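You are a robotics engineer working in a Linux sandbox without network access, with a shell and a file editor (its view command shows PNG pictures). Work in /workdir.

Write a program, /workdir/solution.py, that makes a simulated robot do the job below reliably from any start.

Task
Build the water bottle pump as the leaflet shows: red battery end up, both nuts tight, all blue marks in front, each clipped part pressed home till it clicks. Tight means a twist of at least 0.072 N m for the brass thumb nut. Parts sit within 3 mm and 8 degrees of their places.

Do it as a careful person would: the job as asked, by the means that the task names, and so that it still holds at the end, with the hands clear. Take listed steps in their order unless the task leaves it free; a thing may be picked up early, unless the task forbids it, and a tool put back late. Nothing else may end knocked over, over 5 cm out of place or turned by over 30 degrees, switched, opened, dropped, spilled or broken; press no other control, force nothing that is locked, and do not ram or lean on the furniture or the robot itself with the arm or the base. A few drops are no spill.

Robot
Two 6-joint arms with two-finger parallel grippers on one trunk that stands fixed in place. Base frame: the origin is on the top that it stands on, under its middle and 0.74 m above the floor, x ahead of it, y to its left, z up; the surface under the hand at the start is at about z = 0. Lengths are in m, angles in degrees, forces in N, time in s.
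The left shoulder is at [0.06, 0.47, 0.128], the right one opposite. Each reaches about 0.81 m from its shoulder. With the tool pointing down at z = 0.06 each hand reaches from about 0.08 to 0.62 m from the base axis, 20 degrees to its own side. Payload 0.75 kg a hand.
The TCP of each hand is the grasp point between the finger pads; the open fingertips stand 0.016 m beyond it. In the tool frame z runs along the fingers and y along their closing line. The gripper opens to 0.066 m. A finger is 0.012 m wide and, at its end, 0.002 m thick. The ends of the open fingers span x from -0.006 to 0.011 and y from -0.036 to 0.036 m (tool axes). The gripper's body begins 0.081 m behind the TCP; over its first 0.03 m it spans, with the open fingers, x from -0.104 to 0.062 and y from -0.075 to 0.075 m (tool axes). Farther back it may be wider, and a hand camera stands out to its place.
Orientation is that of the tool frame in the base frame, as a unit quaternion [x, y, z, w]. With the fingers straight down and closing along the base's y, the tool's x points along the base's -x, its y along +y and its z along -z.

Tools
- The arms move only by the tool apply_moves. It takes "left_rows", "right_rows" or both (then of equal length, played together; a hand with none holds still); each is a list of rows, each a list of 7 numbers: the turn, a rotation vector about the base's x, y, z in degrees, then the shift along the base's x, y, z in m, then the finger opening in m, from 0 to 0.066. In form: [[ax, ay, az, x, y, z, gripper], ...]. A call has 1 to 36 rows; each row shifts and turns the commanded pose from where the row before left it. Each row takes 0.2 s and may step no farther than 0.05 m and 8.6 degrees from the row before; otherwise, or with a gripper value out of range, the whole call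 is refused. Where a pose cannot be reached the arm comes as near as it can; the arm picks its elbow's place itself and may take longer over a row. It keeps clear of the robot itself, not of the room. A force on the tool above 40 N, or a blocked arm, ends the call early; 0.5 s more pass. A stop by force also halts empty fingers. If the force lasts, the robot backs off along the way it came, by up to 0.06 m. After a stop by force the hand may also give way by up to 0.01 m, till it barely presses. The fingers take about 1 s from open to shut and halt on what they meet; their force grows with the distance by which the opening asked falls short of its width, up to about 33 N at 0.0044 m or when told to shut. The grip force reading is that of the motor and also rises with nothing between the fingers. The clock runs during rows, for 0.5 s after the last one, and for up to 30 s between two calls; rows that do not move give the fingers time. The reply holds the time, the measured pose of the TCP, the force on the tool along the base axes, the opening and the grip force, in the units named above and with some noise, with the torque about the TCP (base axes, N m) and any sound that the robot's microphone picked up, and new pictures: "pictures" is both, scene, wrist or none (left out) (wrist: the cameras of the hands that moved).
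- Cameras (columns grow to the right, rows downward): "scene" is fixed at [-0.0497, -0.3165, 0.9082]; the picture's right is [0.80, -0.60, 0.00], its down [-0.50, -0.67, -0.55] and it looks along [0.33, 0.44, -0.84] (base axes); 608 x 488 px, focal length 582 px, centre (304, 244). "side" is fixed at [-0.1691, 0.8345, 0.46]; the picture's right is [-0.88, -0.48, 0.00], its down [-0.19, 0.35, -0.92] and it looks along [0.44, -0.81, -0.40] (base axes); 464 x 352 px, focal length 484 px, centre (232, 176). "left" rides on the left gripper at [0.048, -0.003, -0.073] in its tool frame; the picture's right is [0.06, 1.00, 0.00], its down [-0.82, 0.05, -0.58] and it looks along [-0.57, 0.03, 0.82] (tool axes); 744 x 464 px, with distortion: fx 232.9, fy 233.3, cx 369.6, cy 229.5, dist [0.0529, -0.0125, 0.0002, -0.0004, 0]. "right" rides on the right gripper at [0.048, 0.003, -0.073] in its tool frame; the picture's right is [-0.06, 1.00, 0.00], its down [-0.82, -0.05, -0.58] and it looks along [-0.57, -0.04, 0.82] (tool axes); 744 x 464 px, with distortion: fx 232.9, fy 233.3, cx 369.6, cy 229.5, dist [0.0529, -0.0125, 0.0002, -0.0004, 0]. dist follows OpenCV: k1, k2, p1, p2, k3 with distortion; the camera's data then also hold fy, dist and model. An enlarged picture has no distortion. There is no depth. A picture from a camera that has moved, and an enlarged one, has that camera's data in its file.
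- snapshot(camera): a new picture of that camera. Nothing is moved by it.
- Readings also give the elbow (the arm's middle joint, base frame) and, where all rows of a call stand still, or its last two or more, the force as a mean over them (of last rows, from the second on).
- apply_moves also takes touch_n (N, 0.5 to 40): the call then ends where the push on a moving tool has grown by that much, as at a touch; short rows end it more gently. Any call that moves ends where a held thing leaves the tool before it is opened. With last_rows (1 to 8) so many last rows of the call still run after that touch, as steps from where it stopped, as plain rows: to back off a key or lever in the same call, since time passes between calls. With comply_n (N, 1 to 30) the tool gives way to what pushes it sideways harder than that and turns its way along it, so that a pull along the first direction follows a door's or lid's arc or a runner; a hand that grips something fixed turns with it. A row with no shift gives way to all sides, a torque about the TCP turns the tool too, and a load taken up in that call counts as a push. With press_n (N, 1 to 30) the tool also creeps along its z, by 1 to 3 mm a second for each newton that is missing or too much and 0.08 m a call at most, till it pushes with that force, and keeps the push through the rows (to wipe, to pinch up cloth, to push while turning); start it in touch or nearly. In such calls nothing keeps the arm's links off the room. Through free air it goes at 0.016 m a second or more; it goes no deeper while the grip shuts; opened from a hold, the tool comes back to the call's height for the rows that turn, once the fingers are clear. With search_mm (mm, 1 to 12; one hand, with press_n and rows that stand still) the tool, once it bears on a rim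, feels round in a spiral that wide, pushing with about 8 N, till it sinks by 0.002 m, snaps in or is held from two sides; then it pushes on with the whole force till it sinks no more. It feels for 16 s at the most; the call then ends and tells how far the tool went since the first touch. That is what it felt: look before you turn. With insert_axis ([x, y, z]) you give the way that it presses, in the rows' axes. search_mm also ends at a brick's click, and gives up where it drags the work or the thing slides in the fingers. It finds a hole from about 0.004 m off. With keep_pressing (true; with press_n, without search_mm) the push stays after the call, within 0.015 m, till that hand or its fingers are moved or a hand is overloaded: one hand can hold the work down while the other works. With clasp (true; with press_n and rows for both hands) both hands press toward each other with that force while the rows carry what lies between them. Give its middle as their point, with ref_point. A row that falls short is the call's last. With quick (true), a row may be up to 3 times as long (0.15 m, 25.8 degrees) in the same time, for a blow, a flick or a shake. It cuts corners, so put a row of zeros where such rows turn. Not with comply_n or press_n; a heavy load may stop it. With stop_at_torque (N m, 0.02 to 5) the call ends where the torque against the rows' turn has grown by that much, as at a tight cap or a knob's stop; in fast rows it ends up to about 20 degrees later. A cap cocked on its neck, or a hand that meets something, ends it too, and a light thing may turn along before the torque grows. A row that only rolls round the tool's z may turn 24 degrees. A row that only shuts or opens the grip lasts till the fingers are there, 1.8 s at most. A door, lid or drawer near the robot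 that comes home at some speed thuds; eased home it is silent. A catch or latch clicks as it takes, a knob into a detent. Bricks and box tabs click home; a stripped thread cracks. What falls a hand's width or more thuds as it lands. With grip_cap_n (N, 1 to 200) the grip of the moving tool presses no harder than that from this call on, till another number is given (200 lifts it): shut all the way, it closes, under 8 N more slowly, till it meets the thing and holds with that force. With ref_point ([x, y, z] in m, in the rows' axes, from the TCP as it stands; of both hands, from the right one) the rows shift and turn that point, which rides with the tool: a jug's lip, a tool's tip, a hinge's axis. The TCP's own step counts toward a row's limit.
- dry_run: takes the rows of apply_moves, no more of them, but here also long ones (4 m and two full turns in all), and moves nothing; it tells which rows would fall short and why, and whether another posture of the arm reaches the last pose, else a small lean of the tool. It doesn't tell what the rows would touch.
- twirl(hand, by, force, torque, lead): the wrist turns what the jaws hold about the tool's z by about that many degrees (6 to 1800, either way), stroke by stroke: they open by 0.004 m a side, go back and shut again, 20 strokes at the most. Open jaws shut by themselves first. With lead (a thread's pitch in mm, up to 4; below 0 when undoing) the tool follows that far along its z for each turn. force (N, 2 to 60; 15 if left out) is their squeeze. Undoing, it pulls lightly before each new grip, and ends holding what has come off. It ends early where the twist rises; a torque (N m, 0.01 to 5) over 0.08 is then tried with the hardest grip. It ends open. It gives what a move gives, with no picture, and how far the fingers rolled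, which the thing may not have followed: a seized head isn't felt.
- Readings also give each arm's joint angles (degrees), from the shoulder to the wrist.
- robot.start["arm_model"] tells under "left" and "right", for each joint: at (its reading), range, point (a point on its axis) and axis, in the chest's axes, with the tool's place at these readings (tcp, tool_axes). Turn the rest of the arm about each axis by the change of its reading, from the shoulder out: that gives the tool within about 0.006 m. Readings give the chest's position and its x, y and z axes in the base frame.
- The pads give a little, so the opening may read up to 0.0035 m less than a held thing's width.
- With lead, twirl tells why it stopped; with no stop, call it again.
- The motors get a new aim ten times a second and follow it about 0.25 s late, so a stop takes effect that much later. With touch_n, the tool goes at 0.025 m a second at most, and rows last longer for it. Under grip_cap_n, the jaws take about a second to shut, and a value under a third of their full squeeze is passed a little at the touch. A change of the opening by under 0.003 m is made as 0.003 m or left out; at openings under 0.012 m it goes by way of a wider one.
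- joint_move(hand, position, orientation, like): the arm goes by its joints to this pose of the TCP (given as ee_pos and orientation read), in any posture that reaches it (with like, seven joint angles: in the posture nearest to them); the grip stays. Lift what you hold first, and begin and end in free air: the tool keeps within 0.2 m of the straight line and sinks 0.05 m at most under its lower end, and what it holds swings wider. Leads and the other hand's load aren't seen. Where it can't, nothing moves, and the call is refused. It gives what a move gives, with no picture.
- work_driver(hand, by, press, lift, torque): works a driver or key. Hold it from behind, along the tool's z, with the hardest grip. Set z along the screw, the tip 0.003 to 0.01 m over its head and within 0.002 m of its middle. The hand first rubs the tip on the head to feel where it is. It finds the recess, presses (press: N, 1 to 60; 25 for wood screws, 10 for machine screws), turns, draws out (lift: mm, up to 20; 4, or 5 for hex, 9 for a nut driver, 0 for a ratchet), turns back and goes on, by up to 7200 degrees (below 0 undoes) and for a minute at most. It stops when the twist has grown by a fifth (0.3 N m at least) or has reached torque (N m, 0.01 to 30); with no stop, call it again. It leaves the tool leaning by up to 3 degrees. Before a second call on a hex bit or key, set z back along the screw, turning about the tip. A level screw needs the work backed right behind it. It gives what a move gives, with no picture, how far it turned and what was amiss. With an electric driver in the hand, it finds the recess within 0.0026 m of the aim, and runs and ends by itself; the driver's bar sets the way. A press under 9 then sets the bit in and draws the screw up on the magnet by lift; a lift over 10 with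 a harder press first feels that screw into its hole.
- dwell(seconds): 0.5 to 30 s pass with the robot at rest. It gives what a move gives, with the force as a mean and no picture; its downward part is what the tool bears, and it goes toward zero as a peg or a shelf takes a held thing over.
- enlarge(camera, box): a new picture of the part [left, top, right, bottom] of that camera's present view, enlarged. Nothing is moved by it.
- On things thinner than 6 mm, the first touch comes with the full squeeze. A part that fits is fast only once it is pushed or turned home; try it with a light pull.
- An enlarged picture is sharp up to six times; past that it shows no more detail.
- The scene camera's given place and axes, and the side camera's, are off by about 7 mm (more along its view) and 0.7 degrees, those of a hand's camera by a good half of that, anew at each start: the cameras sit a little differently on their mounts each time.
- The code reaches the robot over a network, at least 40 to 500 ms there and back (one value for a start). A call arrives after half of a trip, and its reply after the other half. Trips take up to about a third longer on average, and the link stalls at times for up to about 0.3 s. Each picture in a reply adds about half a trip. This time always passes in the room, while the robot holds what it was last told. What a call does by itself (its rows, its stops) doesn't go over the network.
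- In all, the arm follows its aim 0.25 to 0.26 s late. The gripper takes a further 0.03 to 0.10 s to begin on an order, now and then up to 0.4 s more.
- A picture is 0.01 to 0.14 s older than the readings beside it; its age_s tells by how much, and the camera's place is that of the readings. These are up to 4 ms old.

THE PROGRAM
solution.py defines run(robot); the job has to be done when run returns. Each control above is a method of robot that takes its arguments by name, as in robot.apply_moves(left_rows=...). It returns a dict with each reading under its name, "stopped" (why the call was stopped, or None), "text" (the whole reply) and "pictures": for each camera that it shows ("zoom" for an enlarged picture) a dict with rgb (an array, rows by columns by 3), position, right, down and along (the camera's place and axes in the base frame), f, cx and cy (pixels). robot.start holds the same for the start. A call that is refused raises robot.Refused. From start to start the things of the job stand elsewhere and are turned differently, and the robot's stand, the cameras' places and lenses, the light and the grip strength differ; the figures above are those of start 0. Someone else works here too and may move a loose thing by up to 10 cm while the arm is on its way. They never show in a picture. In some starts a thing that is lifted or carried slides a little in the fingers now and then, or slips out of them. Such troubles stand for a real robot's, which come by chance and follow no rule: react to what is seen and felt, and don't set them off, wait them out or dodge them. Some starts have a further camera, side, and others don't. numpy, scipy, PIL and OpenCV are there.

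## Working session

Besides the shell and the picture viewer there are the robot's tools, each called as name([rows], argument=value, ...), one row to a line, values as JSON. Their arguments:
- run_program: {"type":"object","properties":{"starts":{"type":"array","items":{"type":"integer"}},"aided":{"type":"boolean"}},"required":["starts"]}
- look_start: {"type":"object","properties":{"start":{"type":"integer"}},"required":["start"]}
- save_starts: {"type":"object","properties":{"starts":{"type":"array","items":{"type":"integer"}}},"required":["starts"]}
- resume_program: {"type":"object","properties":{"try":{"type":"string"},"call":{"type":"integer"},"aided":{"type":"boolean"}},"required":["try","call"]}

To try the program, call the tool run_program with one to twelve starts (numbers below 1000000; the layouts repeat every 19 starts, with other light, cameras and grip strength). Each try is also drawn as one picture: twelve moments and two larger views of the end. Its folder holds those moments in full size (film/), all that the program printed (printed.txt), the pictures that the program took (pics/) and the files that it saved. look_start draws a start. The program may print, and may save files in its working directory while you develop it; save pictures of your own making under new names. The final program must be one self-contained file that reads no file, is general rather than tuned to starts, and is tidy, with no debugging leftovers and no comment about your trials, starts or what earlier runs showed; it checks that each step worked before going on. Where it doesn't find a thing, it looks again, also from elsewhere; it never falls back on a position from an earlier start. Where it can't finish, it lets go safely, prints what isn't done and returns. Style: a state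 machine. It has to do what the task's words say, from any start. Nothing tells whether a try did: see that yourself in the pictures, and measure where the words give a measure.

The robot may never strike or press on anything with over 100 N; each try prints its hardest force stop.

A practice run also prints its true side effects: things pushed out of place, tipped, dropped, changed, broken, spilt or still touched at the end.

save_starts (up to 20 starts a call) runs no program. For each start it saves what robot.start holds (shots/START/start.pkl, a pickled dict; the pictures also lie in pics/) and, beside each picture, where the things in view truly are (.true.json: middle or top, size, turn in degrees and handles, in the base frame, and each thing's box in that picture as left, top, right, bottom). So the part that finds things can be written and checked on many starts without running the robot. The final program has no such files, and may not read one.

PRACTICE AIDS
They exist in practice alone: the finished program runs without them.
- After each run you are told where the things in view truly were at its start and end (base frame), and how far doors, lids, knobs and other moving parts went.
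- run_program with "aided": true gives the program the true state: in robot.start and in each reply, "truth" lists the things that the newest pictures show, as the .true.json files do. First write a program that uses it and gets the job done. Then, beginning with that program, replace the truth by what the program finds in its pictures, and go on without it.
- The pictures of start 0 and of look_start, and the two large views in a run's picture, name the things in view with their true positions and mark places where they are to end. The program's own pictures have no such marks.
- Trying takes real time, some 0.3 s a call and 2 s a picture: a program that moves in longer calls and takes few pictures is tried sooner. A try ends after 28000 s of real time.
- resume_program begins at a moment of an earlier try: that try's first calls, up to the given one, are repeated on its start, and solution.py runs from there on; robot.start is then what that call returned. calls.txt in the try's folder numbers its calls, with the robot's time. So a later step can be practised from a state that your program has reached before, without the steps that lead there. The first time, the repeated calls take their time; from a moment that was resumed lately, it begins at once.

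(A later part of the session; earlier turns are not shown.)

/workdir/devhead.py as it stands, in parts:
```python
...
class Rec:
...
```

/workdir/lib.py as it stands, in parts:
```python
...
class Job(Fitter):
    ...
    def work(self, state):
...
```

run_program(starts=[193,194,195,196,197,198,199,200,201,202,203,205])

```text
start 193: the program ran to its end; ended at 1587 s after 911 calls; force stops 0; side effects: none; picture: runs/060_start193/film.png
truly, at the start (base frame, m): red valve middle [0.394, 0.338, 0.017], turned -26.0 degrees; blue battery middle [0.328, 0.196, 0.042], turned 158.0 degrees; white spacer middle [0.31, 0.25, 0.043], turned -90.0 degrees; white spacer middle [0.31, 0.31, 0.043], turned -90.0 degrees; green circuit board middle [0.395, 0.25, 0.027], turned -90.0 degrees; blue lamp ring middle [0.146, -0.161, 0.004], turned 96.0 degrees; pump head middle [0.355, 0.365, 0.02], turned 75.0 degrees; pump motor middle [0.262, 0.137, 0.021], turned -40.0 degrees; brass thumb nut middle [0.24, -0.015, 0.014], turned -90.0 degrees; brass thumb nut middle [0.24, -0.07, 0.014], turned -90.0 degrees; black pump shell middle [0.415, -0.016, 0.038], turned 169.0 degrees; grey pump lid middle [0.304, -0.076, 0.022], turned 100.0 degrees; silver key middle [0.215, -0.138, 0.017], turned 42.0 degrees; steel spout middle [0.401, -0.114, 0.016], turned 142.0 degrees; tea towel middle [0.291, 0.532, 0.02], its own corners [[0.404, 0.457, 0.029], [0.404, 0.606, 0.005], [0.19, 0.606, 0.005], [0.182, 0.461, 0.024]], 25% lying open; white towel tub middle [0.293, 0.53, 0.025], turned -90.0 degrees
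truly, at the end (base frame, m): red valve middle [0.346, 0.096, 0.057], turned -100.0 degrees; blue battery middle [0.345, 0.069, 0.082], turned 116.0 degrees; white spacer middle [0.346, 0.118, 0.082], turned -131.0 degrees; white spacer middle [0.346, 0.05, 0.082], turned -154.0 degrees; green circuit board middle [0.345, 0.084, 0.121], turned -91.0 degrees; blue lamp ring middle [0.346, 0.068, 0.153], turned -124.0 degrees; pump head middle [0.345, 0.096, 0.066], turned -172.0 degrees; pump motor middle [0.345, 0.096, 0.092], turned 111.0 degrees; brass thumb nut middle [0.345, 0.119, 0.123], turned -84.0 degrees; brass thumb nut middle [0.346, 0.051, 0.123], turned 168.0 degrees; black pump shell middle [0.345, 0.085, 0.09], turned -90.0 degrees; grey pump lid middle [0.345, 0.085, 0.145], turned -89.0 degrees; silver key middle [0.346, 0.069, 0.16], turned -6.0 degrees; steel spout middle [0.345, 0.143, 0.177], turned -89.0 degrees; tea towel middle [0.291, 0.532, 0.02], its own corners [[0.404, 0.457, 0.029], [0.404, 0.606, 0.005], [0.19, 0.606, 0.005], [0.182, 0.461, 0.024]], 25% lying open; white towel tub middle [0.293, 0.53, 0.025], turned -90.0 degrees

start 194: the program ran to its end; ended at 1672 s after 897 calls; force stops 0; side effects: none; picture: runs/060_start194/film.png
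truly, at the start (base frame, m): red valve middle [0.255, 0.166, 0.017], turned -104.0 degrees; blue battery middle [0.3, 0.105, 0.042], turned 1.0 degrees; white spacer middle [0.31, 0.2, 0.043], turned -90.0 degrees; white spacer middle [0.31, 0.26, 0.043], turned -90.0 degrees; green circuit board middle [0.395, 0.2, 0.027], turned -90.0 degrees; blue lamp ring middle [0.346, -0.314, 0.004], turned 107.0 degrees; pump head middle [0.256, 0.098, 0.02], turned -8.0 degrees; pump motor middle [0.236, 0.004, 0.021], turned 103.0 degrees; brass thumb nut middle [0.24, -0.065, 0.014], turned -90.0 degrees; brass thumb nut middle [0.243, -0.146, 0.014], turned 136.0 degrees; black pump shell middle [0.435, 0.079, 0.038], turned 84.0 degrees; grey pump lid middle [0.32, -0.1, 0.022], turned -90.0 degrees; silver key middle [0.289, -0.191, 0.017], turned -52.0 degrees; steel spout middle [0.464, -0.089, 0.014], turned -129.0 degrees; pump base middle [0.345, 0.035, 0.067], turned -90.0 degrees; pump parts board middle [0.325, 0.035, 0.026], turned -90.0 degrees
truly, at the end (base frame, m): red valve middle [0.346, 0.045, 0.057], turned -135.0 degrees; blue battery middle [0.345, 0.019, 0.082], turned -88.0 degrees; white spacer middle [0.344, 0.0, 0.082], turned 121.0 degrees; white spacer middle [0.346, 0.068, 0.082], turned -151.0 degrees; green circuit board middle [0.345, 0.034, 0.121], turned -92.0 degrees; blue lamp ring middle [0.345, 0.019, 0.153], turned -42.0 degrees; pump head middle [0.345, 0.046, 0.066], turned -97.0 degrees; pump motor middle [0.345, 0.046, 0.092], turned 78.0 degrees; brass thumb nut middle [0.346, 0.069, 0.123], turned -175.0 degrees; brass thumb nut middle [0.345, 0.001, 0.123], turned 13.0 degrees; black pump shell middle [0.345, 0.035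, 0.09], turned -90.0 degrees; grey pump lid middle [0.345, 0.035, 0.145], turned -90.0 degrees; silver key middle [0.345, 0.019, 0.16], turned -127.0 degrees; steel spout middle [0.345, 0.094, 0.177], turned -90.0 degrees; tea towel middle [0.291, 0.482, 0.02], its own corners [[0.404, 0.407, 0.029], [0.404, 0.556, 0.005], [0.19, 0.556, 0.005], [0.182, 0.411, 0.024]], 25% lying open; white towel tub middle [0.293, 0.48, 0.025], turned -90.0 degrees

start 195: the program ran to its end; ended at 1658 s after 927 calls; force stops 0; side effects: none; picture: runs/060_start195/film.png
truly, at the start (base frame, m): red valve middle [0.363, 0.371, 0.017], turned -19.0 degrees; blue battery middle [0.292, 0.212, 0.042], turned -64.0 degrees; white spacer middle [0.31, 0.25, 0.043], turned -90.0 degrees; white spacer middle [0.31, 0.31, 0.043], turned -90.0 degrees; green circuit board middle [0.395, 0.25, 0.027], turned -90.0 degrees; blue lamp ring middle [0.284, -0.13, 0.013], turned 31.0 degrees; pump head middle [0.246, 0.022, 0.02], turned -10.0 degrees; pump motor middle [0.284, 0.126, 0.021], turned -13.0 degrees; brass thumb nut middle [0.248, -0.044, 0.014], turned 90.0 degrees; brass thumb nut middle [0.233, -0.11, 0.014], turned 2.0 degrees; black pump shell middle [0.404, -0.034, 0.038], turned 83.0 degrees; grey pump lid middle [0.32, -0.05, 0.022], turned -90.0 degrees; silver key middle [0.309, -0.234, 0.007], turned -78.0 degrees; steel spout middle [0.434, -0.143, 0.015], turned 120.0 degrees; pump base middle [0.345, 0.085, 0.067], turned -90.0 degrees; pump parts board middle [0.325, 0.085, 0.026], turned -90.0 degrees
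truly, at the end (base frame, m): red valve middle [0.346, 0.095, 0.057], turned -93.0 degrees; blue battery middle [0.345, 0.069, 0.082], turned 98.0 degrees; white spacer middle [0.345, 0.051, 0.082], turned -138.0 degrees; white spacer middle [0.346, 0.119, 0.082], turned -159.0 degrees; green circuit board middle [0.345, 0.085, 0.121], turned -91.0 degrees; blue lamp ring middle [0.346, 0.068, 0.153], turned 30.0 degrees; pump head middle [0.345, 0.096, 0.066], turned 17.0 degrees; pump motor middle [0.345, 0.096, 0.092], turned 95.0 degrees; brass thumb nut middle [0.345, 0.051, 0.123], turned 140.0 degrees; brass thumb nut middle [0.345, 0.119, 0.123], turned -53.0 degrees; black pump shell middle [0.345, 0.085, 0.09], turned -90.0 degrees; grey pump lid middle [0.345, 0.085, 0.145], turned -90.0 degrees; silver key middle [0.345, 0.069, 0.16], turned 90.0 degrees; steel spout middle [0.345, 0.144, 0.177], turned -90.0 degrees; tea towel middle [0.291, 0.532, 0.02], its own corners [[0.404, 0.457, 0.029], [0.404, 0.606, 0.005], [0.19, 0.606, 0.005], [0.182, 0.461, 0.024]], 25% lying open; white towel tub middle [0.293, 0.53, 0.025], turned -90.0 degrees

start 196: the program ran to its end; ended at 1928 s after 972 calls; force stops 0; side effects: none; picture: runs/060_start196/film.png
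truly, at the start (base frame, m): red valve middle [0.202, 0.203, 0.017], turned 159.0 degrees; blue battery middle [0.334, 0.154, 0.042], turned 174.0 degrees; white spacer middle [0.31, 0.2, 0.043], turned -90.0 degrees; white spacer middle [0.31, 0.26, 0.043], turned -90.0 degrees; green circuit board middle [0.395, 0.2, 0.027], turned -90.0 degrees; blue lamp ring middle [0.185, -0.221, 0.011], turned 117.0 degrees; pump head middle [0.148, 0.351, 0.011], turned 178.0 degrees; pump motor middle [0.246, 0.0, 0.021], turned 163.0 degrees; brass thumb nut middle [0.247, -0.109, 0.014], turned 171.0 degrees; brass thumb nut middle [0.259, -0.173, 0.014], turned -151.0 degrees; black pump shell middle [0.448, -0.11, 0.038], turned 12.0 degrees; grey pump lid middle [0.32, -0.1, 0.022], turned -90.0 degrees; silver key middle [0.315, -0.269, 0.017], turned 114.0 degrees; steel spout middle [0.394, -0.203, 0.016], turned -166.0 degrees; pump base middle [0.345, 0.035, 0.067], turned -90.0 degrees; pump parts board middle [0.325, 0.035, 0.026], turned -90.0 degrees
truly, at the end (base frame, m): red valve middle [0.345, 0.046, 0.057], turned 130.0 degrees; blue battery middle [0.345, 0.02, 0.082], turned 70.0 degrees; white spacer middle [0.345, 0.07, 0.082], turned -134.0 degrees; white spacer middle [0.345, 0.001, 0.082], turned 115.0 degrees; green circuit board middle [0.345, 0.035, 0.121], turned -91.0 degrees; blue lamp ring middle [0.344, 0.02, 0.153], turned -27.0 degrees; pump head middle [0.345, 0.047, 0.066], turned 63.0 degrees; pump motor middle [0.345, 0.047, 0.092], turned 81.0 degrees; brass thumb nut middle [0.345, 0.07, 0.123], turned -98.0 degrees; brass thumb nut middle [0.345, 0.002, 0.123], turned -103.0 degrees; black pump shell middle [0.345, 0.036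, 0.09], turned -92.0 degrees; grey pump lid middle [0.345, 0.036, 0.145], turned -91.0 degrees; silver key middle [0.345, 0.02, 0.16], turned 38.0 degrees; steel spout middle [0.346, 0.094, 0.177], turned -90.0 degrees; tea towel middle [0.291, 0.482, 0.02], its own corners [[0.404, 0.407, 0.029], [0.404, 0.556, 0.005], [0.19, 0.556, 0.005], [0.182, 0.411, 0.024]], 25% lying open; white towel tub middle [0.293, 0.48, 0.025], turned -90.0 degrees

start 197: the program ran to its end; ended at 1700 s after 916 calls; force stops 0; side effects: none; picture: runs/060_start197/film.png
truly, at the start (base frame, m): red valve middle [0.404, 0.315, 0.017], turned 127.0 degrees; blue battery middle [0.29, 0.137, 0.042], turned -116.0 degrees; white spacer middle [0.31, 0.25, 0.043], turned -90.0 degrees; white spacer middle [0.31, 0.31, 0.043], turned -90.0 degrees; green circuit board middle [0.395, 0.25, 0.027], turned -90.0 degrees; blue lamp ring middle [0.323, -0.301, 0.004], turned 163.0 degrees; pump head middle [0.244, 0.074, 0.02], turned -178.0 degrees; pump motor middle [0.259, 0.244, 0.021], turned -21.0 degrees; brass thumb nut middle [0.24, -0.015, 0.014], turned -90.0 degrees; brass thumb nut middle [0.224, -0.076, 0.014], turned -135.0 degrees; black pump shell middle [0.456, 0.117, 0.038], turned -76.0 degrees; grey pump lid middle [0.32, -0.05, 0.022], turned -90.0 degrees; silver key middle [0.198, -0.15, 0.017], turned -23.0 degrees; steel spout middle [0.468, -0.162, 0.01], turned -102.0 degrees; pump base middle [0.345, 0.085, 0.067], turned -90.0 degrees; pump parts board middle [0.325, 0.085, 0.026], turned -90.0 degrees
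truly, at the end (base frame, m): red valve middle [0.346, 0.096, 0.057], turned 114.0 degrees; blue battery middle [0.346, 0.07, 0.082], turned -162.0 degrees; white spacer middle [0.346, 0.119, 0.082], turned -140.0 degrees; white spacer middle [0.345, 0.051, 0.082], turned -154.0 degrees; green circuit board middle [0.345, 0.085, 0.121], turned -91.0 degrees; blue lamp ring middle [0.345, 0.07, 0.153], turned 65.0 degrees; pump head middle [0.345, 0.096, 0.066], turned 91.0 degrees; pump motor middle [0.345, 0.096, 0.092], turned 83.0 degrees; brass thumb nut middle [0.345, 0.119, 0.123], turned -141.0 degrees; brass thumb nut middle [0.345, 0.051, 0.123], turned 3.0 degrees; black pump shell middle [0.345, 0.085, 0.09], turned -91.0 degrees; grey pump lid middle [0.345, 0.085, 0.145], turned -91.0 degrees; silver key middle [0.345, 0.069, 0.16], turned -73.0 degrees; steel spout middle [0.346, 0.144, 0.177], turned -91.0 degrees; tea towel middle [0.291, 0.532, 0.02], its own corners [[0.404, 0.457, 0.029], [0.404, 0.606, 0.005], [0.19, 0.606, 0.005], [0.182, 0.461, 0.024]], 25% lying open; white towel tub middle [0.293, 0.53, 0.025], turned -90.0 degrees

start 198: the program ran to its end; ended at 1911 s after 980 calls; force stops 0; side effects: none; picture: runs/060_start198/film.png
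truly, at the start (base frame, m): red valve middle [0.338, 0.347, 0.017], turned 169.0 degrees; blue battery middle [0.31, 0.185, 0.042], turned -90.0 degrees; white spacer middle [0.31, 0.25, 0.043], turned -90.0 degrees; white spacer middle [0.31, 0.31, 0.043], turned -90.0 degrees; green circuit board middle [0.395, 0.25, 0.027], turned -90.0 degrees; blue lamp ring middle [0.329, -0.284, 0.004], turned -116.0 degrees; pump head middle [0.212, 0.357, 0.02], turned -80.0 degrees; pump motor middle [0.263, 0.163, 0.021], turned 134.0 degrees; brass thumb nut middle [0.24, -0.015, 0.014], turned -90.0 degrees; brass thumb nut middle [0.229, -0.092, 0.014], turned -170.0 degrees; black pump shell middle [0.442, 0.078, 0.038], turned 85.0 degrees; grey pump lid middle [0.32, -0.05, 0.022], turned -90.0 degrees; silver key middle [0.199, -0.136, 0.017], turned 47.0 degrees; steel spout middle [0.442, -0.095, 0.016], turned -150.0 degrees; tea towel middle [0.291, 0.532, 0.02], its own corners [[0.404, 0.457, 0.029], [0.404, 0.606, 0.005], [0.19, 0.606, 0.005], [0.182, 0.461, 0.024]], 25% lying open; white towel tub middle [0.293, 0.53, 0.025], turned -90.0 degrees
truly, at the end (base frame, m): red valve middle [0.345, 0.096, 0.057], turned 49.0 degrees; blue battery middle [0.345, 0.069, 0.082], turned -137.0 degrees; white spacer middle [0.346, 0.119, 0.082], turned -133.0 degrees; white spacer middle [0.345, 0.051, 0.082], turned -154.0 degrees; green circuit board middle [0.345, 0.085, 0.121], turned -91.0 degrees; blue lamp ring middle [0.345, 0.069, 0.153], turned -176.0 degrees; pump head middle [0.345, 0.096, 0.066], turned 40.0 degrees; pump motor middle [0.345, 0.096, 0.092], turned 81.0 degrees; brass thumb nut middle [0.345, 0.119, 0.123], turned -22.0 degrees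; brass thumb nut middle [0.345, 0.051, 0.123], turned 139.0 degrees; black pump shell middle [0.345, 0.085, 0.09], turned -92.0 degrees; grey pump lid middle [0.345, 0.085, 0.145], turned -92.0 degrees; silver key middle [0.345, 0.069, 0.16], turned 43.0 degrees; steel spout middle [0.347, 0.144, 0.177], turned -91.0 degrees; tea towel middle [0.291, 0.532, 0.02], its own corners [[0.404, 0.457, 0.029], [0.404, 0.606, 0.005], [0.19, 0.606, 0.005], [0.182, 0.461, 0.024]], 25% lying open; white towel tub middle [0.293, 0.53, 0.025], turned -90.0 degrees

start 199: the program ran to its end; ended at 1718 s after 1012 calls; force stops 0; side effects: none; picture: runs/060_start199/film.png
truly, at the start (base frame, m): red valve middle [0.177, 0.25, 0.008], turned -149.0 degrees; blue battery middle [0.321, 0.109, 0.042], turned 141.0 degrees; white spacer middle [0.31, 0.2, 0.043], turned -90.0 degrees; white spacer middle [0.31, 0.26, 0.043], turned -90.0 degrees; green circuit board middle [0.395, 0.2, 0.027], turned -90.0 degrees; blue lamp ring middle [0.331, -0.219, 0.013], turned -88.0 degrees; pump head middle [0.261, 0.005, 0.02], turned 124.0 degrees; pump motor middle [0.364, 0.132, 0.021], turned 130.0 degrees; brass thumb nut middle [0.24, -0.065, 0.014], turned -90.0 degrees; brass thumb nut middle [0.25, -0.166, 0.014], turned -104.0 degrees; black pump shell middle [0.446, -0.096, 0.038], turned -176.0 degrees; grey pump lid middle [0.329, -0.1, 0.022], turned -94.0 degrees; silver key middle [0.315, -0.297, 0.008], turned 66.0 degrees; steel spout middle [0.481, -0.177, 0.011], turned 131.0 degrees; pump base middle [0.345, 0.035, 0.067], turned -90.0 degrees; pump parts board middle [0.325, 0.035, 0.026], turned -90.0 degrees
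truly, at the end (base frame, m): red valve middle [0.345, 0.046, 0.057], turned 121.0 degrees; blue battery middle [0.345, 0.019, 0.082], turned 112.0 degrees; white spacer middle [0.345, 0.068, 0.082], turned 23.0 degrees; white spacer middle [0.345, 0.001, 0.082], turned 112.0 degrees; green circuit board middle [0.345, 0.034, 0.121], turned -91.0 degrees; blue lamp ring middle [0.346, 0.019, 0.153], turned -163.0 degrees; pump head middle [0.345, 0.046, 0.066], turned 56.0 degrees; pump motor middle [0.345, 0.046, 0.092], turned 124.0 degrees; brass thumb nut middle [0.345, 0.069, 0.123], turned -55.0 degrees; brass thumb nut middle [0.345, 0.001, 0.123], turned -118.0 degrees; black pump shell middle [0.345, 0.035, 0.09], turned -90.0 degrees; grey pump lid middle [0.345, 0.035, 0.145], turned -89.0 degrees; silver key middle [0.345, 0.019, 0.16], turned -110.0 degrees; steel spout middle [0.344, 0.094, 0.177], turned -88.0 degrees; tea towel middle [0.291, 0.482, 0.02], its own corners [[0.404, 0.407, 0.029], [0.404, 0.556, 0.005], [0.19, 0.556, 0.005], [0.182, 0.411, 0.024]], 25% lying open; white towel tub middle [0.293, 0.48, 0.025], turned -90.0 degrees

start 200: the program ran to its end; ended at 86 s after 66 calls; force stops 0; side effects: none; picture: runs/060_start200/film.png
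truly, at the start (base frame, m): red valve middle [0.343, 0.157, 0.017], turned 37.0 degrees; blue battery middle [0.31, 0.185, 0.042], turned -90.0 degrees; white spacer middle [0.31, 0.25, 0.043], turned -90.0 degrees; white spacer middle [0.31, 0.31, 0.043], turned -90.0 degrees; green circuit board middle [0.395, 0.25, 0.027], turned -90.0 degrees; blue lamp ring middle [0.102, -0.135, 0.004], turned 158.0 degrees; pump head middle [0.302, 0.38, 0.02], turned 173.0 degrees; pump motor middle [0.257, 0.386, 0.021], turned 13.0 degrees; brass thumb nut middle [0.258, 0.003, 0.014], turned -179.0 degrees; brass thumb nut middle [0.239, -0.124, 0.014], turned -177.0 degrees; black pump shell middle [0.42, -0.071, 0.038], turned 25.0 degrees; grey pump lid middle [0.32, -0.05, 0.022], turned -90.0 degrees; silver key middle [0.277, -0.15, 0.017], turned 124.0 degrees; steel spout middle [0.382, -0.186, 0.016], turned 142.0 degrees; pump base middle [0.345, 0.085, 0.067], turned -90.0 degrees; pump parts board middle [0.325, 0.085, 0.026], turned -90.0 degrees
truly, at the end (base frame, m): red valve middle [0.343, 0.157, 0.017], turned 37.0 degrees; blue battery middle [0.31, 0.185, 0.042], turned -90.0 degrees; white spacer middle [0.31, 0.25, 0.043], turned -90.0 degrees; white spacer middle [0.31, 0.31, 0.043], turned -90.0 degrees; green circuit board middle [0.395, 0.25, 0.027], turned -90.0 degrees; blue lamp ring middle [0.102, -0.135, 0.004], turned 158.0 degrees; pump head middle [0.302, 0.38, 0.02], turned 173.0 degrees; pump motor middle [0.257, 0.386, 0.021], turned 13.0 degrees; brass thumb nut middle [0.258, 0.003, 0.014], turned -179.0 degrees; brass thumb nut middle [0.239, -0.124, 0.014], turned -177.0 degrees; black pump shell middle [0.42, -0.071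, 0.038], turned 25.0 degrees; grey pump lid middle [0.32, -0.05, 0.022], turned -90.0 degrees; silver key middle [0.277, -0.15, 0.017], turned 124.0 degrees; steel spout middle [0.382, -0.186, 0.016], turned 142.0 degrees; tea towel middle [0.291, 0.532, 0.02], its own corners [[0.404, 0.457, 0.029], [0.404, 0.606, 0.005], [0.19, 0.606, 0.005], [0.182, 0.461, 0.024]], 25% lying open; white towel tub middle [0.293, 0.53, 0.025], turned -90.0 degrees
Not finished (the right arm has fallen short). Not fitted: valve, battery, head, motor, spacer, spacer, circuit, nut, nut, shell, lid, spout, ring, key

start 201: the program ran to its end; ended at 2022 s after 1057 calls; force stops 0; side effects: none; picture: runs/060_start201/film.png
truly, at the start (base frame, m): red valve middle [0.272, 0.296, 0.017], turned 65.0 degrees; blue battery middle [0.31, 0.185, 0.042], turned -90.0 degrees; white spacer middle [0.31, 0.25, 0.043], turned -90.0 degrees; white spacer middle [0.31, 0.31, 0.043], turned -90.0 degrees; green circuit board middle [0.395, 0.25, 0.027], turned -90.0 degrees; blue lamp ring middle [0.28, -0.158, 0.013], turned -55.0 degrees; pump head middle [0.481, 0.248, 0.013], turned 90.0 degrees; pump motor middle [0.407, 0.359, 0.021], turned -65.0 degrees; brass thumb nut middle [0.24, -0.015, 0.014], turned -90.0 degrees; brass thumb nut middle [0.225, -0.123, 0.014], turned 25.0 degrees; black pump shell middle [0.458, 0.132, 0.038], turned -118.0 degrees; grey pump lid middle [0.124, -0.117, 0.013], turned 133.0 degrees; silver key middle [0.306, -0.243, 0.008], turned 65.0 degrees; steel spout middle [0.428, -0.186, 0.015], turned 40.0 degrees; pump base middle [0.345, 0.085, 0.067], turned -90.0 degrees; pump parts board middle [0.325, 0.085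, 0.026], turned -90.0 degrees
truly, at the end (base frame, m): red valve middle [0.345, 0.095, 0.057], turned 141.0 degrees; blue battery middle [0.345, 0.069, 0.082], turned -133.0 degrees; white spacer middle [0.346, 0.118, 0.082], turned 46.0 degrees; white spacer middle [0.344, 0.05, 0.082], turned -160.0 degrees; green circuit board middle [0.345, 0.084, 0.121], turned -91.0 degrees; blue lamp ring middle [0.345, 0.069, 0.153], turned -145.0 degrees; pump head middle [0.345, 0.096, 0.066], turned -21.0 degrees; pump motor middle [0.345, 0.096, 0.092], turned 61.0 degrees; brass thumb nut middle [0.345, 0.051, 0.123], turned -7.0 degrees; brass thumb nut middle [0.346, 0.119, 0.123], turned 128.0 degrees; black pump shell middle [0.345, 0.085, 0.09], turned -92.0 degrees; grey pump lid middle [0.345, 0.085, 0.145], turned -91.0 degrees; silver key middle [0.345, 0.069, 0.16], turned -174.0 degrees; steel spout middle [0.347, 0.144, 0.177], turned -92.0 degrees; tea towel middle [0.291, 0.532, 0.02], its own corners [[0.404, 0.457, 0.029], [0.404, 0.606, 0.005], [0.19, 0.606, 0.005], [0.182, 0.461, 0.024]], 25% lying open; white towel tub middle [0.293, 0.53, 0.025], turned -90.0 degrees

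start 202: the program ran to its end; ended at 2236 s after 1085 calls; force stops 0; side effects: none; picture: runs/060_start202/film.png
truly, at the start (base frame, m): red valve middle [0.278, 0.197, 0.017], turned -72.0 degrees; blue battery middle [0.31, 0.135, 0.042], turned -90.0 degrees; white spacer middle [0.31, 0.2, 0.043], turned -90.0 degrees; white spacer middle [0.31, 0.26, 0.043], turned -90.0 degrees; green circuit board middle [0.395, 0.2, 0.027], turned -90.0 degrees; blue lamp ring middle [0.118, -0.203, 0.004], turned -168.0 degrees; pump head middle [0.163, 0.354, 0.013], turned -127.0 degrees; pump motor middle [0.208, 0.133, 0.021], turned -57.0 degrees; brass thumb nut middle [0.24, -0.065, 0.014], turned -90.0 degrees; brass thumb nut middle [0.24, -0.12, 0.014], turned -90.0 degrees; black pump shell middle [0.433, -0.13, 0.038], turned -178.0 degrees; grey pump lid middle [0.32, -0.1, 0.022], turned -90.0 degrees; silver key middle [0.321, -0.291, 0.008], turned -176.0 degrees; steel spout middle [0.385, -0.215, 0.016], turned -171.0 degrees; pump base middle [0.345, 0.035, 0.067], turned -90.0 degrees; pump parts board middle [0.325, 0.035, 0.026], turned -90.0 degrees
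truly, at the end (base frame, m): red valve middle [0.345, 0.045, 0.057], turned 19.0 degrees; blue battery middle [0.345, 0.02, 0.082], turned -59.0 degrees; white spacer middle [0.345, 0.001, 0.082], turned -28.0 degrees; white spacer middle [0.345, 0.069, 0.082], turned 31.0 degrees; green circuit board middle [0.344, 0.034, 0.121], turned -91.0 degrees; blue lamp ring middle [0.346, 0.019, 0.153], turned 55.0 degrees; pump head middle [0.345, 0.046, 0.066], turned -62.0 degrees; pump motor middle [0.345, 0.046, 0.092], turned 81.0 degrees; brass thumb nut middle [0.345, 0.069, 0.123], turned -130.0 degrees; brass thumb nut middle [0.345, 0.001, 0.123], turned -78.0 degrees; black pump shell middle [0.345, 0.035, 0.09], turned -90.0 degrees; grey pump lid middle [0.345, 0.035, 0.145], turned -90.0 degrees; silver key middle [0.345, 0.019, 0.16], turned -179.0 degrees; steel spout middle [0.344, 0.094, 0.177], turned -89.0 degrees; tea towel middle [0.291, 0.482, 0.02], its own corners [[0.404, 0.407, 0.029], [0.404, 0.556, 0.005], [0.19, 0.556, 0.005], [0.182, 0.411, 0.024]], 25% lying open; white towel tub middle [0.293, 0.48, 0.025], turned -90.0 degrees

start 203: the program ran to its end; ended at 1842 s after 947 calls; force stops 0; side effects: none; picture: runs/060_start203/film.png
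truly, at the start (base frame, m): red valve middle [0.253, 0.327, 0.017], turned -168.0 degrees; blue battery middle [0.291, 0.198, 0.042], turned 102.0 degrees; white spacer middle [0.31, 0.25, 0.043], turned -90.0 degrees; white spacer middle [0.31, 0.31, 0.043], turned -90.0 degrees; green circuit board middle [0.395, 0.25, 0.027], turned -90.0 degrees; blue lamp ring middle [0.349, -0.128, 0.013], turned -88.0 degrees; pump head middle [0.386, 0.337, 0.02], turned 35.0 degrees; pump motor middle [0.366, 0.175, 0.021], turned 150.0 degrees; brass thumb nut middle [0.269, -0.031, 0.014], turned 159.0 degrees; brass thumb nut middle [0.251, -0.122, 0.014], turned -123.0 degrees; black pump shell middle [0.436, -0.029, 0.038], turned -178.0 degrees; grey pump lid middle [0.32, -0.05, 0.022], turned -90.0 degrees; silver key middle [0.196, -0.155, 0.017], turned -171.0 degrees; steel spout middle [0.395, -0.165, 0.038], turned -90.0 degrees; pump base middle [0.345, 0.085, 0.067], turned -90.0 degrees; pump parts board middle [0.325, 0.085, 0.026], turned -90.0 degrees
truly, at the end (base frame, m): red valve middle [0.345, 0.095, 0.057], turned 56.0 degrees; blue battery middle [0.345, 0.069, 0.082], turned -123.0 degrees; white spacer middle [0.345, 0.05, 0.082], turned -150.0 degrees; white spacer middle [0.344, 0.118, 0.082], turned 25.0 degrees; green circuit board middle [0.344, 0.085, 0.121], turned -90.0 degrees; blue lamp ring middle [0.345, 0.069, 0.153], turned -74.0 degrees; pump head middle [0.345, 0.096, 0.066], turned 91.0 degrees; pump motor middle [0.345, 0.096, 0.092], turned 80.0 degrees; brass thumb nut middle [0.345, 0.119, 0.123], turned 40.0 degrees; brass thumb nut middle [0.345, 0.051, 0.123], turned -95.0 degrees; black pump shell middle [0.345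, 0.085, 0.09], turned -90.0 degrees; grey pump lid middle [0.345, 0.085, 0.145], turned -90.0 degrees; silver key middle [0.345, 0.069, 0.16], turned -64.0 degrees; steel spout middle [0.345, 0.144, 0.177], turned -90.0 degrees; tea towel middle [0.291, 0.532, 0.02], its own corners [[0.404, 0.457, 0.029], [0.404, 0.606, 0.005], [0.19, 0.606, 0.005], [0.182, 0.461, 0.024]], 25% lying open; white towel tub middle [0.293, 0.53, 0.025], turned -90.0 degrees

start 205: the program ran to its end; ended at 860 s after 470 calls; force stops 0; side effects: none; picture: runs/060_start205/film.png
truly, at the start (base frame, m): red valve middle [0.294, 0.128, 0.017], turned -22.0 degrees; blue battery middle [0.31, 0.185, 0.042], turned -90.0 degrees; white spacer middle [0.31, 0.25, 0.043], turned -90.0 degrees; white spacer middle [0.31, 0.31, 0.043], turned -90.0 degrees; green circuit board middle [0.395, 0.25, 0.027], turned -90.0 degrees; blue lamp ring middle [0.344, -0.239, 0.009], turned 163.0 degrees; pump head middle [0.177, 0.267, 0.015], turned -84.0 degrees; pump motor middle [0.202, 0.203, 0.021], turned 27.0 degrees; brass thumb nut middle [0.256, -0.041, 0.014], turned -76.0 degrees; brass thumb nut middle [0.247, -0.082, 0.014], turned -60.0 degrees; black pump shell middle [0.381, -0.158, 0.056], turned 177.0 degrees; grey pump lid middle [0.169, -0.069, 0.018], turned 88.0 degrees; silver key middle [0.256, -0.167, 0.016], turned -174.0 degrees; steel spout middle [0.416, 0.094, 0.016], turned 120.0 degrees; pump base middle [0.345, 0.085, 0.067], turned -90.0 degrees; green staff t-shirt middle [0.588, 0.398, 0.048], its own corners (two of the hem, then the upper outer ends) [[0.682, 0.406, 0.008], [0.578, 0.378, 0.006], [0.668, 0.527, 0.016], [0.657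, 0.338, 0.005]], the middle of its top edge [0.477, 0.43, 0.008], 12% lying open
truly, at the end (base frame, m): red valve middle [0.294, 0.128, 0.017], turned -22.0 degrees; blue battery middle [0.31, 0.185, 0.042], turned -90.0 degrees; white spacer middle [0.31, 0.25, 0.043], turned -90.0 degrees; white spacer middle [0.31, 0.31, 0.043], turned -90.0 degrees; green circuit board middle [0.395, 0.25, 0.027], turned -90.0 degrees; blue lamp ring middle [0.344, -0.239, 0.009], turned 163.0 degrees; pump head middle [0.177, 0.267, 0.015], turned -84.0 degrees; pump motor middle [0.202, 0.203, 0.021], turned 27.0 degrees; brass thumb nut middle [0.256, -0.041, 0.014], turned -76.0 degrees; brass thumb nut middle [0.247, -0.082, 0.014], turned -60.0 degrees; black pump shell middle [0.381, -0.158, 0.056], turned 177.0 degrees; grey pump lid middle [0.169, -0.069, 0.018], turned 88.0 degrees; silver key middle [0.256, -0.167, 0.016], turned -174.0 degrees; steel spout middle [0.416, 0.094, 0.016], turned 120.0 degrees; tea towel middle [0.291, 0.532, 0.02], its own corners [[0.404, 0.457, 0.029], [0.404, 0.606, 0.005], [0.19, 0.606, 0.005], [0.182, 0.461, 0.024]], 25% lying open; white towel tub middle [0.293, 0.53, 0.025], turned -90.0 degrees
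Not finished (the left arm has no clear way). Not fitted: valve, battery, head, motor, spacer, spacer, circuit, nut, nut, shell, lid, spout, ring, key
```

```bash
cd /workdir && cat src/f_cell.py; cat runs/060_start200/calls.txt | head -24 | tr '\n' ';'; echo; cat runs/060_start205/calls.txt | head -100 | cut -d' ' -f1,4 | tr '\n' ';'; cat > exp/ready.py <<'EOF'
class Ready(Job):
    PATIENCE = 0.5
    def locating(self): return None
    def giving_up(self): return self.getting_ready if self.last_seen is None and self.setbacks < 3 else None
@guarded
def run(robot):
    job = Ready(Rec(robot))
    job.PATIENCE = 3
    job.work(job.getting_ready)
EOF
./mk.sh exp/ready.py
```

```text
# ---------------------------------------------------------------------------
# The work cell: what is in the way, and how the hands get about and look
# ---------------------------------------------------------------------------

FLOORS = [lofted((-9, -900, 900, -900, 900), (-300, -900, 900, -900, 900)),
          lofted((0, -155, 115, -310, 310), (-99, -155, 115, -310, 310))]
# The leaflet and the bins beside the board, with room to spare.
CLUTTER = [lofted((-9, 168, 400, -340, 160), (270, 316, 400, -340, 160)),
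           lofted((-9, 122, 400, 187, 600), (80, 122, 400, 187, 600)),
           lofted((-9, -170, 400, 362, 600), (48, -170, 400, 362, 600))]
UNSEEN = lofted((-9, -400, 400, -600, 600), (150, -400, 400, -600, 600))
TRUNK = [lofted((0, -60, 60, -60, 60), (900, -160, 60, -160, 160)),
         *(lofted((0, -100, 135, y - 85, y + 85), (100, -100, 120, y - 70, y + 70)) for y in (-470, 470))]
FOREARM_RADIUS = 0.05
GAZE = unit(np.array([0, -0.5, 1]))


def attitudes(*tilts):
    """Tool poses that lean from straight down by each tilt, every way and with every roll."""
    return np.array([turn(EZ, way) @ turn(EX, tilt) @ turn(EZ, roll - way) @ pose(DOWN)
                     for tilt in tilts for way in range(0, 360 if tilt else 1, 30) for roll in range(0, 360, 20)])


STEEP, SHALLOW = attitudes(0, 15, 30, 45), attitudes(40, 55, 70)


class Obstacles:
    CELL = 0.016

    def __init__(self, points, zones):
        cells, self.cell_of = np.unique(np.round(points / self.CELL), axis=0, return_inverse=True)
        self.points, self.cells, self.zones = points, cells * self.CELL, zones

    def gap_to(self, thing, points, T, enough):
        """How far a thing at the pose T, with its own points, is from the obstacles; `enough` at the most."""
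        R, p = T[:3, :3], T[:3, 3]
        gap = min(enough, self.zones.distance(apply(T, points)).min())
        if gap > -3 * MM:
            near = thing.distance((self.cells - p) @ R) < gap + 0.87 * self.CELL
            if near.any():
                gap = min(gap, thing.distance((self.points[near[self.cell_of.ravel()]] - p) @ R).min())
        return gap

    def hand_gap(self, T, opening, enough=0.02):
        hand = hand_hulls(round(opening / MM))
        return self.gap_to(hand, hand.points, T, enough)

    def body_gap(self, body, enough=0.02):
        return self.gap_to(body.shape, body.shape.hull[::3], body.T, enough)

    def forearm_gap(self, arm, q):
        forearm = arm.forearm(q)
        return min(self.zones.distance(forearm).min(), norm(self.cells - forearm[:, None]).min()) - FOREARM_RADIUS

    def arm_gap(self, arm, q, enough=0.02):
        """The same for an arm at the readings q, with what it holds."""
        T = arm.calibration.tool(q)
        gap = self.hand_gap(T, max(arm.opening, arm.width), min(self.forearm_gap(arm, q), enough))
        return self.body_gap(Body(arm.part.shape, T @ arm.hold), gap) if arm.part else gap


class Cell:
    """The arms, the board with the pump's base (its pose is `frame`) and the parts.

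    `doubted` are the places at which a close look did not show the present part."""

    def __init__(self, robot):
        self.robot = robot
        self.arms = [Arm(robot, "left"), Arm(robot, "right")]
        self.parts = [Part(KINDS[name].shape, None, name, shift(0, y * MM, z * MM)) for name, y, z in STEPS]
        self.fixtures, self.frame, self.zones, self.doubted = [], None, None, []

    def lay_out(self, frame):
        self.frame = frame
        self.fixtures = [Body(shape, frame) for shape in (BOARD, BASE, *HOLDERS)]
        self.fence([*CLUTTER, UNSEEN])

    def fence(self, zones, slack=0.0):
        """Keep the hands off table, board and trunk and, but for a slack, out of some zones of the board's frame."""
        zones = [zone + slack * np.sign(zone.mean(0) - zone) * [1, 1, 0] for zone in zones]
        self.zones = Hulls(*(apply(self.frame, zone) for zone in (*FLOORS, *zones)), *TRUNK)

    @property
    def base(self):
        return self.fixtures[1]

    def other(self, arm):
        return self.arms[arm is self.arms[0]]

    def bodies(self, without=()):
        """The fixtures and those parts whose places are known and that no hand holds."""
        held = [arm.part for arm in self.arms]
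        return self.fixtures + [part for part in self.parts if part.T is not None and part not in (*held, *without)]

    def obstacles(self, without=(), arm=None):
        """What the hands have to keep off; for a given arm that includes the other one."""
        points = [apply(body.T, body.shape.hull) for body in self.bodies(without)[1:]]
        if arm:
            other = self.other(arm)
            points.append(apply(other.T, other.hand.shape.points))
            points += [ball(point, FOREARM_RADIUS) for point in other.forearm(other.q)]
            if other.part and other.part not in without:
                points.append(apply(other.T @ other.hold, other.part.shape.hull))
        return Obstacles(np.vstack(points), self.zones)

    def route(self, arm, q, obstacles, flare):
        """Joint readings that lead clear of everything to q, by as low a way as there is, or None.

        The room that is kept grows away from both ends, by `flare` for each radian."""
        def leg_is_clear(a, b):
            length = np.abs(b - a) @ [0.6, 0.6, 0.45, 0.25, 0.25, 0.12]
            for t in sorted(spaced(length, 0.02), key=lambda t: abs(t - 0.5)):
                here = a + t * (b - a)
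                needed = min(0.018, *(gap - 1.5 * MM + flare * np.abs(here - end).max() for end, gap in ends))
                if obstacles.arm_gap(arm, here, needed) < needed:
                    return False
            return True

        def raised(end):
            T, above = arm.calibration.tool(end), [(0.0, end)]
            inward = unit((arm.chain.shoulder - T[:3, 3]) * [1, 1, 0])
            for height, pull in itertools.product((0.03, 0.06, 0.1, 0.15, 0.22), (0, 0.6, -0.4)):
                over, room = arm.joints(shift(*(height * (EZ + pull * inward))) @ T)
                if room > 2 * DEG:
                    above.append((height * (1 + abs(pull)), over))
            waist_out = np.eye(6)[0] * np.sign(arm.chain.shoulder[1]) * 12 * DEG
            above += [(cost + 0.12, over + waist_out) for cost, over in above[:5:4]]
            return above

        ends = [(end, obstacles.arm_gap(arm, end, 0.3 * flare + 3 * MM)) for end in (arm.q, q)]
        pairs = sorted(itertools.product(raised(arm.q), raised(q)), key=lambda pair: pair[0][0] + pair[1][0])
        checked, ends_only, by_home = {}, [], [self.home(arm)]
        for between, ((_, a), (_, b)) in itertools.product((ends_only, by_home), pairs):
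            for leg in ((arm.q, a), (b, q), *itertools.pairwise([a, *between, b])):
                key = tuple(map(id, leg))
                if key not in checked:
                    checked[key] = leg_is_clear(*leg)
                if not checked[key]:
                    break
            else:
                return [a, *between, b, q]
        return None

    def travel(self, arm, goals, must=True):
        """Take the arm to the first of some joint readings that it can get to; tell whether it got to one."""
        obstacles = self.obstacles(arm=arm)
        for flare, q in itertools.product((0.03, 0.012), itertools.islice(goals, 6)):
            if path := self.route(arm, q, obstacles, flare):
                arm.follow(path)
                return True
        if must:
            raise Trouble(f"the {arm.name} arm has no clear way")
        return False

    def home(self, arm):
        return arm.joints(pose(DOWN, (0.29, arm.chain.shoulder[1], 0.25)))[0]

    def park(self, arm):
        if not arm.part and np.abs(arm.q - self.home(arm)).max() > 8 * DEG:
            self.travel(arm, [self.home(arm)])

    def viewpoints(self, arm, target, distance, leans):
        """Tool poses and joint readings at which the hand's camera sees the target past the fingers."""
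        poses = leans.copy()
        poses[:, :3, 3] = target - leans[:, :3, :3] @ apply(arm.calibration.mount, distance * GAZE)
        q, room = arm.joints(poses)
        return poses[room > 4 * DEG], q[room > 4 * DEG]

    def calibrate(self, arm, count=12):
        """Learn the arm's errors from views of the base, each chosen to tell as much as possible."""
        calibration, known = arm.calibration, self.frame @ shift(z=0.045)
        target, tried, misses = apply(self.frame, 0.06 * EZ), [], 0
        floor, greys = apply(self.frame, level_grid((-0.14, 0.1), (-0.16, 0.16), 0.01)), []
        obstacles = self.obstacles(arm=arm)
        for attempt in range(2 * count):
            unsure = len(calibration.sightings) < 3
            choices = np.vstack([self.viewpoints(arm, target, distance, STEEP[(attempt + k) % 5::5])[1]
                                 for k, distance in enumerate((0.32, 0.36) if unsure else (0.23, 0.28, 0.35))])
            merits = [np.linalg.slogdet(calibration.doubt(q, known[:3, 3]))[1] - 0.8 * np.abs(q - arm.q).max()
                      - sum(5 * (np.abs(q - old).max() < 0.5) for old in tried) for q in choices]
            self.travel(arm, (q for q in choices[np.argsort(merits)[::-1]] if obstacles.arm_gap(arm, q) > 0.015))
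            tried.append(arm.q)
            doubt = calibration.doubt(arm.q, known[:3, 3]) + spread_of(0.7 + 0.5 * misses, 2 + 6 * misses)
            reach, seen = 1.8 * np.sqrt(np.trace(doubt[3:, 3:])), known
            for reach in [reach, 0.012] if reach > 0.015 else [reach]:
                frame = seen @ inv(known) @ self.frame
                view = arm.view(ball(apply(frame, 0.06 * EZ), 0.068 + reach))
                fit = fit_bodies([view], [Body(body.shape, frame) for body in self.fixtures], seen, doubt, reach,
                                 tries=8 if reach > 0.01 else 2, guesses=40 if reach > 0.01 else 4)
                seen, doubt = fit.T, spread_of(2, 8)
            trace("calibrate", arm.name, reach / MM, fit.score, twist_between(known, fit.T) / UNITS)
            misses = min(misses + 1, 4) if fit.score < 0.5 else 0
            if not misses:
                calibration.add(arm.q, inv(view.T) @ fit.T, known, fit.spread)
                greys.extend(view.colours(floor[view.shows(floor)]))
                if len(calibration.sightings) >= count and norm(fit.T[:3, 3] - known[:3, 3]) < 2 * MM:
                    arm.grey = np.median(greys, axis=0)
                    return
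        raise Trouble(f"the {arm.name} arm could not be calibrated")
1 0.1 s snapshot;2 1.7 s joint_move;3 3.7 s apply_moves;4 4.6 s joint_move;5 7.4 s apply_moves;6 7.6 s enlarge;7 7.8 s enlarge;8 14.2 s apply_moves;9 14.2 s enlarge;10 14.5 s enlarge;11 18.1 s apply_moves;12 18.1 s enlarge;13 25.0 s apply_moves;14 25.1 s snapshot;15 27.1 s joint_move;16 28.0 s apply_moves;17 28.1 s snapshot;18 30.1 s joint_move;19 31.0 s apply_moves;20 31.1 s snapshot;21 33.0 s joint_move;22 33.8 s apply_moves;23 33.9 s snapshot;24 35.8 s joint_move;
1 snapshot;2 joint_move;3 apply_moves;4 joint_move;5 apply_moves;6 enlarge;7 enlarge;8 apply_moves;9 enlarge;10 enlarge;11 apply_moves;12 enlarge;13 apply_moves;14 enlarge;15 apply_moves;16 enlarge;17 apply_moves;18 enlarge;19 apply_moves;20 enlarge;21 apply_moves;22 enlarge;23 apply_moves;24 enlarge;25 apply_moves;26 enlarge;27 apply_moves;28 enlarge;29 apply_moves;30 enlarge;31 apply_moves;32 apply_moves;33 enlarge;34 enlarge;35 apply_moves;36 enlarge;37 enlarge;38 apply_moves;39 enlarge;40 apply_moves;41 enlarge;42 apply_moves;43 enlarge;44 apply_moves;45 enlarge;46 apply_moves;47 enlarge;48 apply_moves;49 enlarge;50 apply_moves;51 enlarge;52 apply_moves;53 enlarge;54 apply_moves;55 enlarge;56 apply_moves;57 enlarge;58 apply_moves;59 enlarge;60 apply_moves;61 enlarge;62 apply_moves;63 enlarge;64 apply_moves;65 enlarge;66 apply_moves;67 enlarge;68 apply_moves;69 enlarge;70 apply_moves;71 apply_moves;72 enlarge;73 apply_moves;74 enlarge;75 apply_moves;76 enlarge;77 apply_moves;78 snapshot;79 apply_moves;80 enlarge;81 apply_moves;82 apply_moves;83 enlarge;84 apply_moves;85 enlarge;86 apply_moves;87 enlarge;88 apply_moves;89 enlarge;90 apply_moves;91 enlarge;92 apply_moves;93 enlarge;94 enlarge;95 apply_moves;96 enlarge;97 apply_moves;98 apply_moves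;99 enlarge;100 apply_moves;
```

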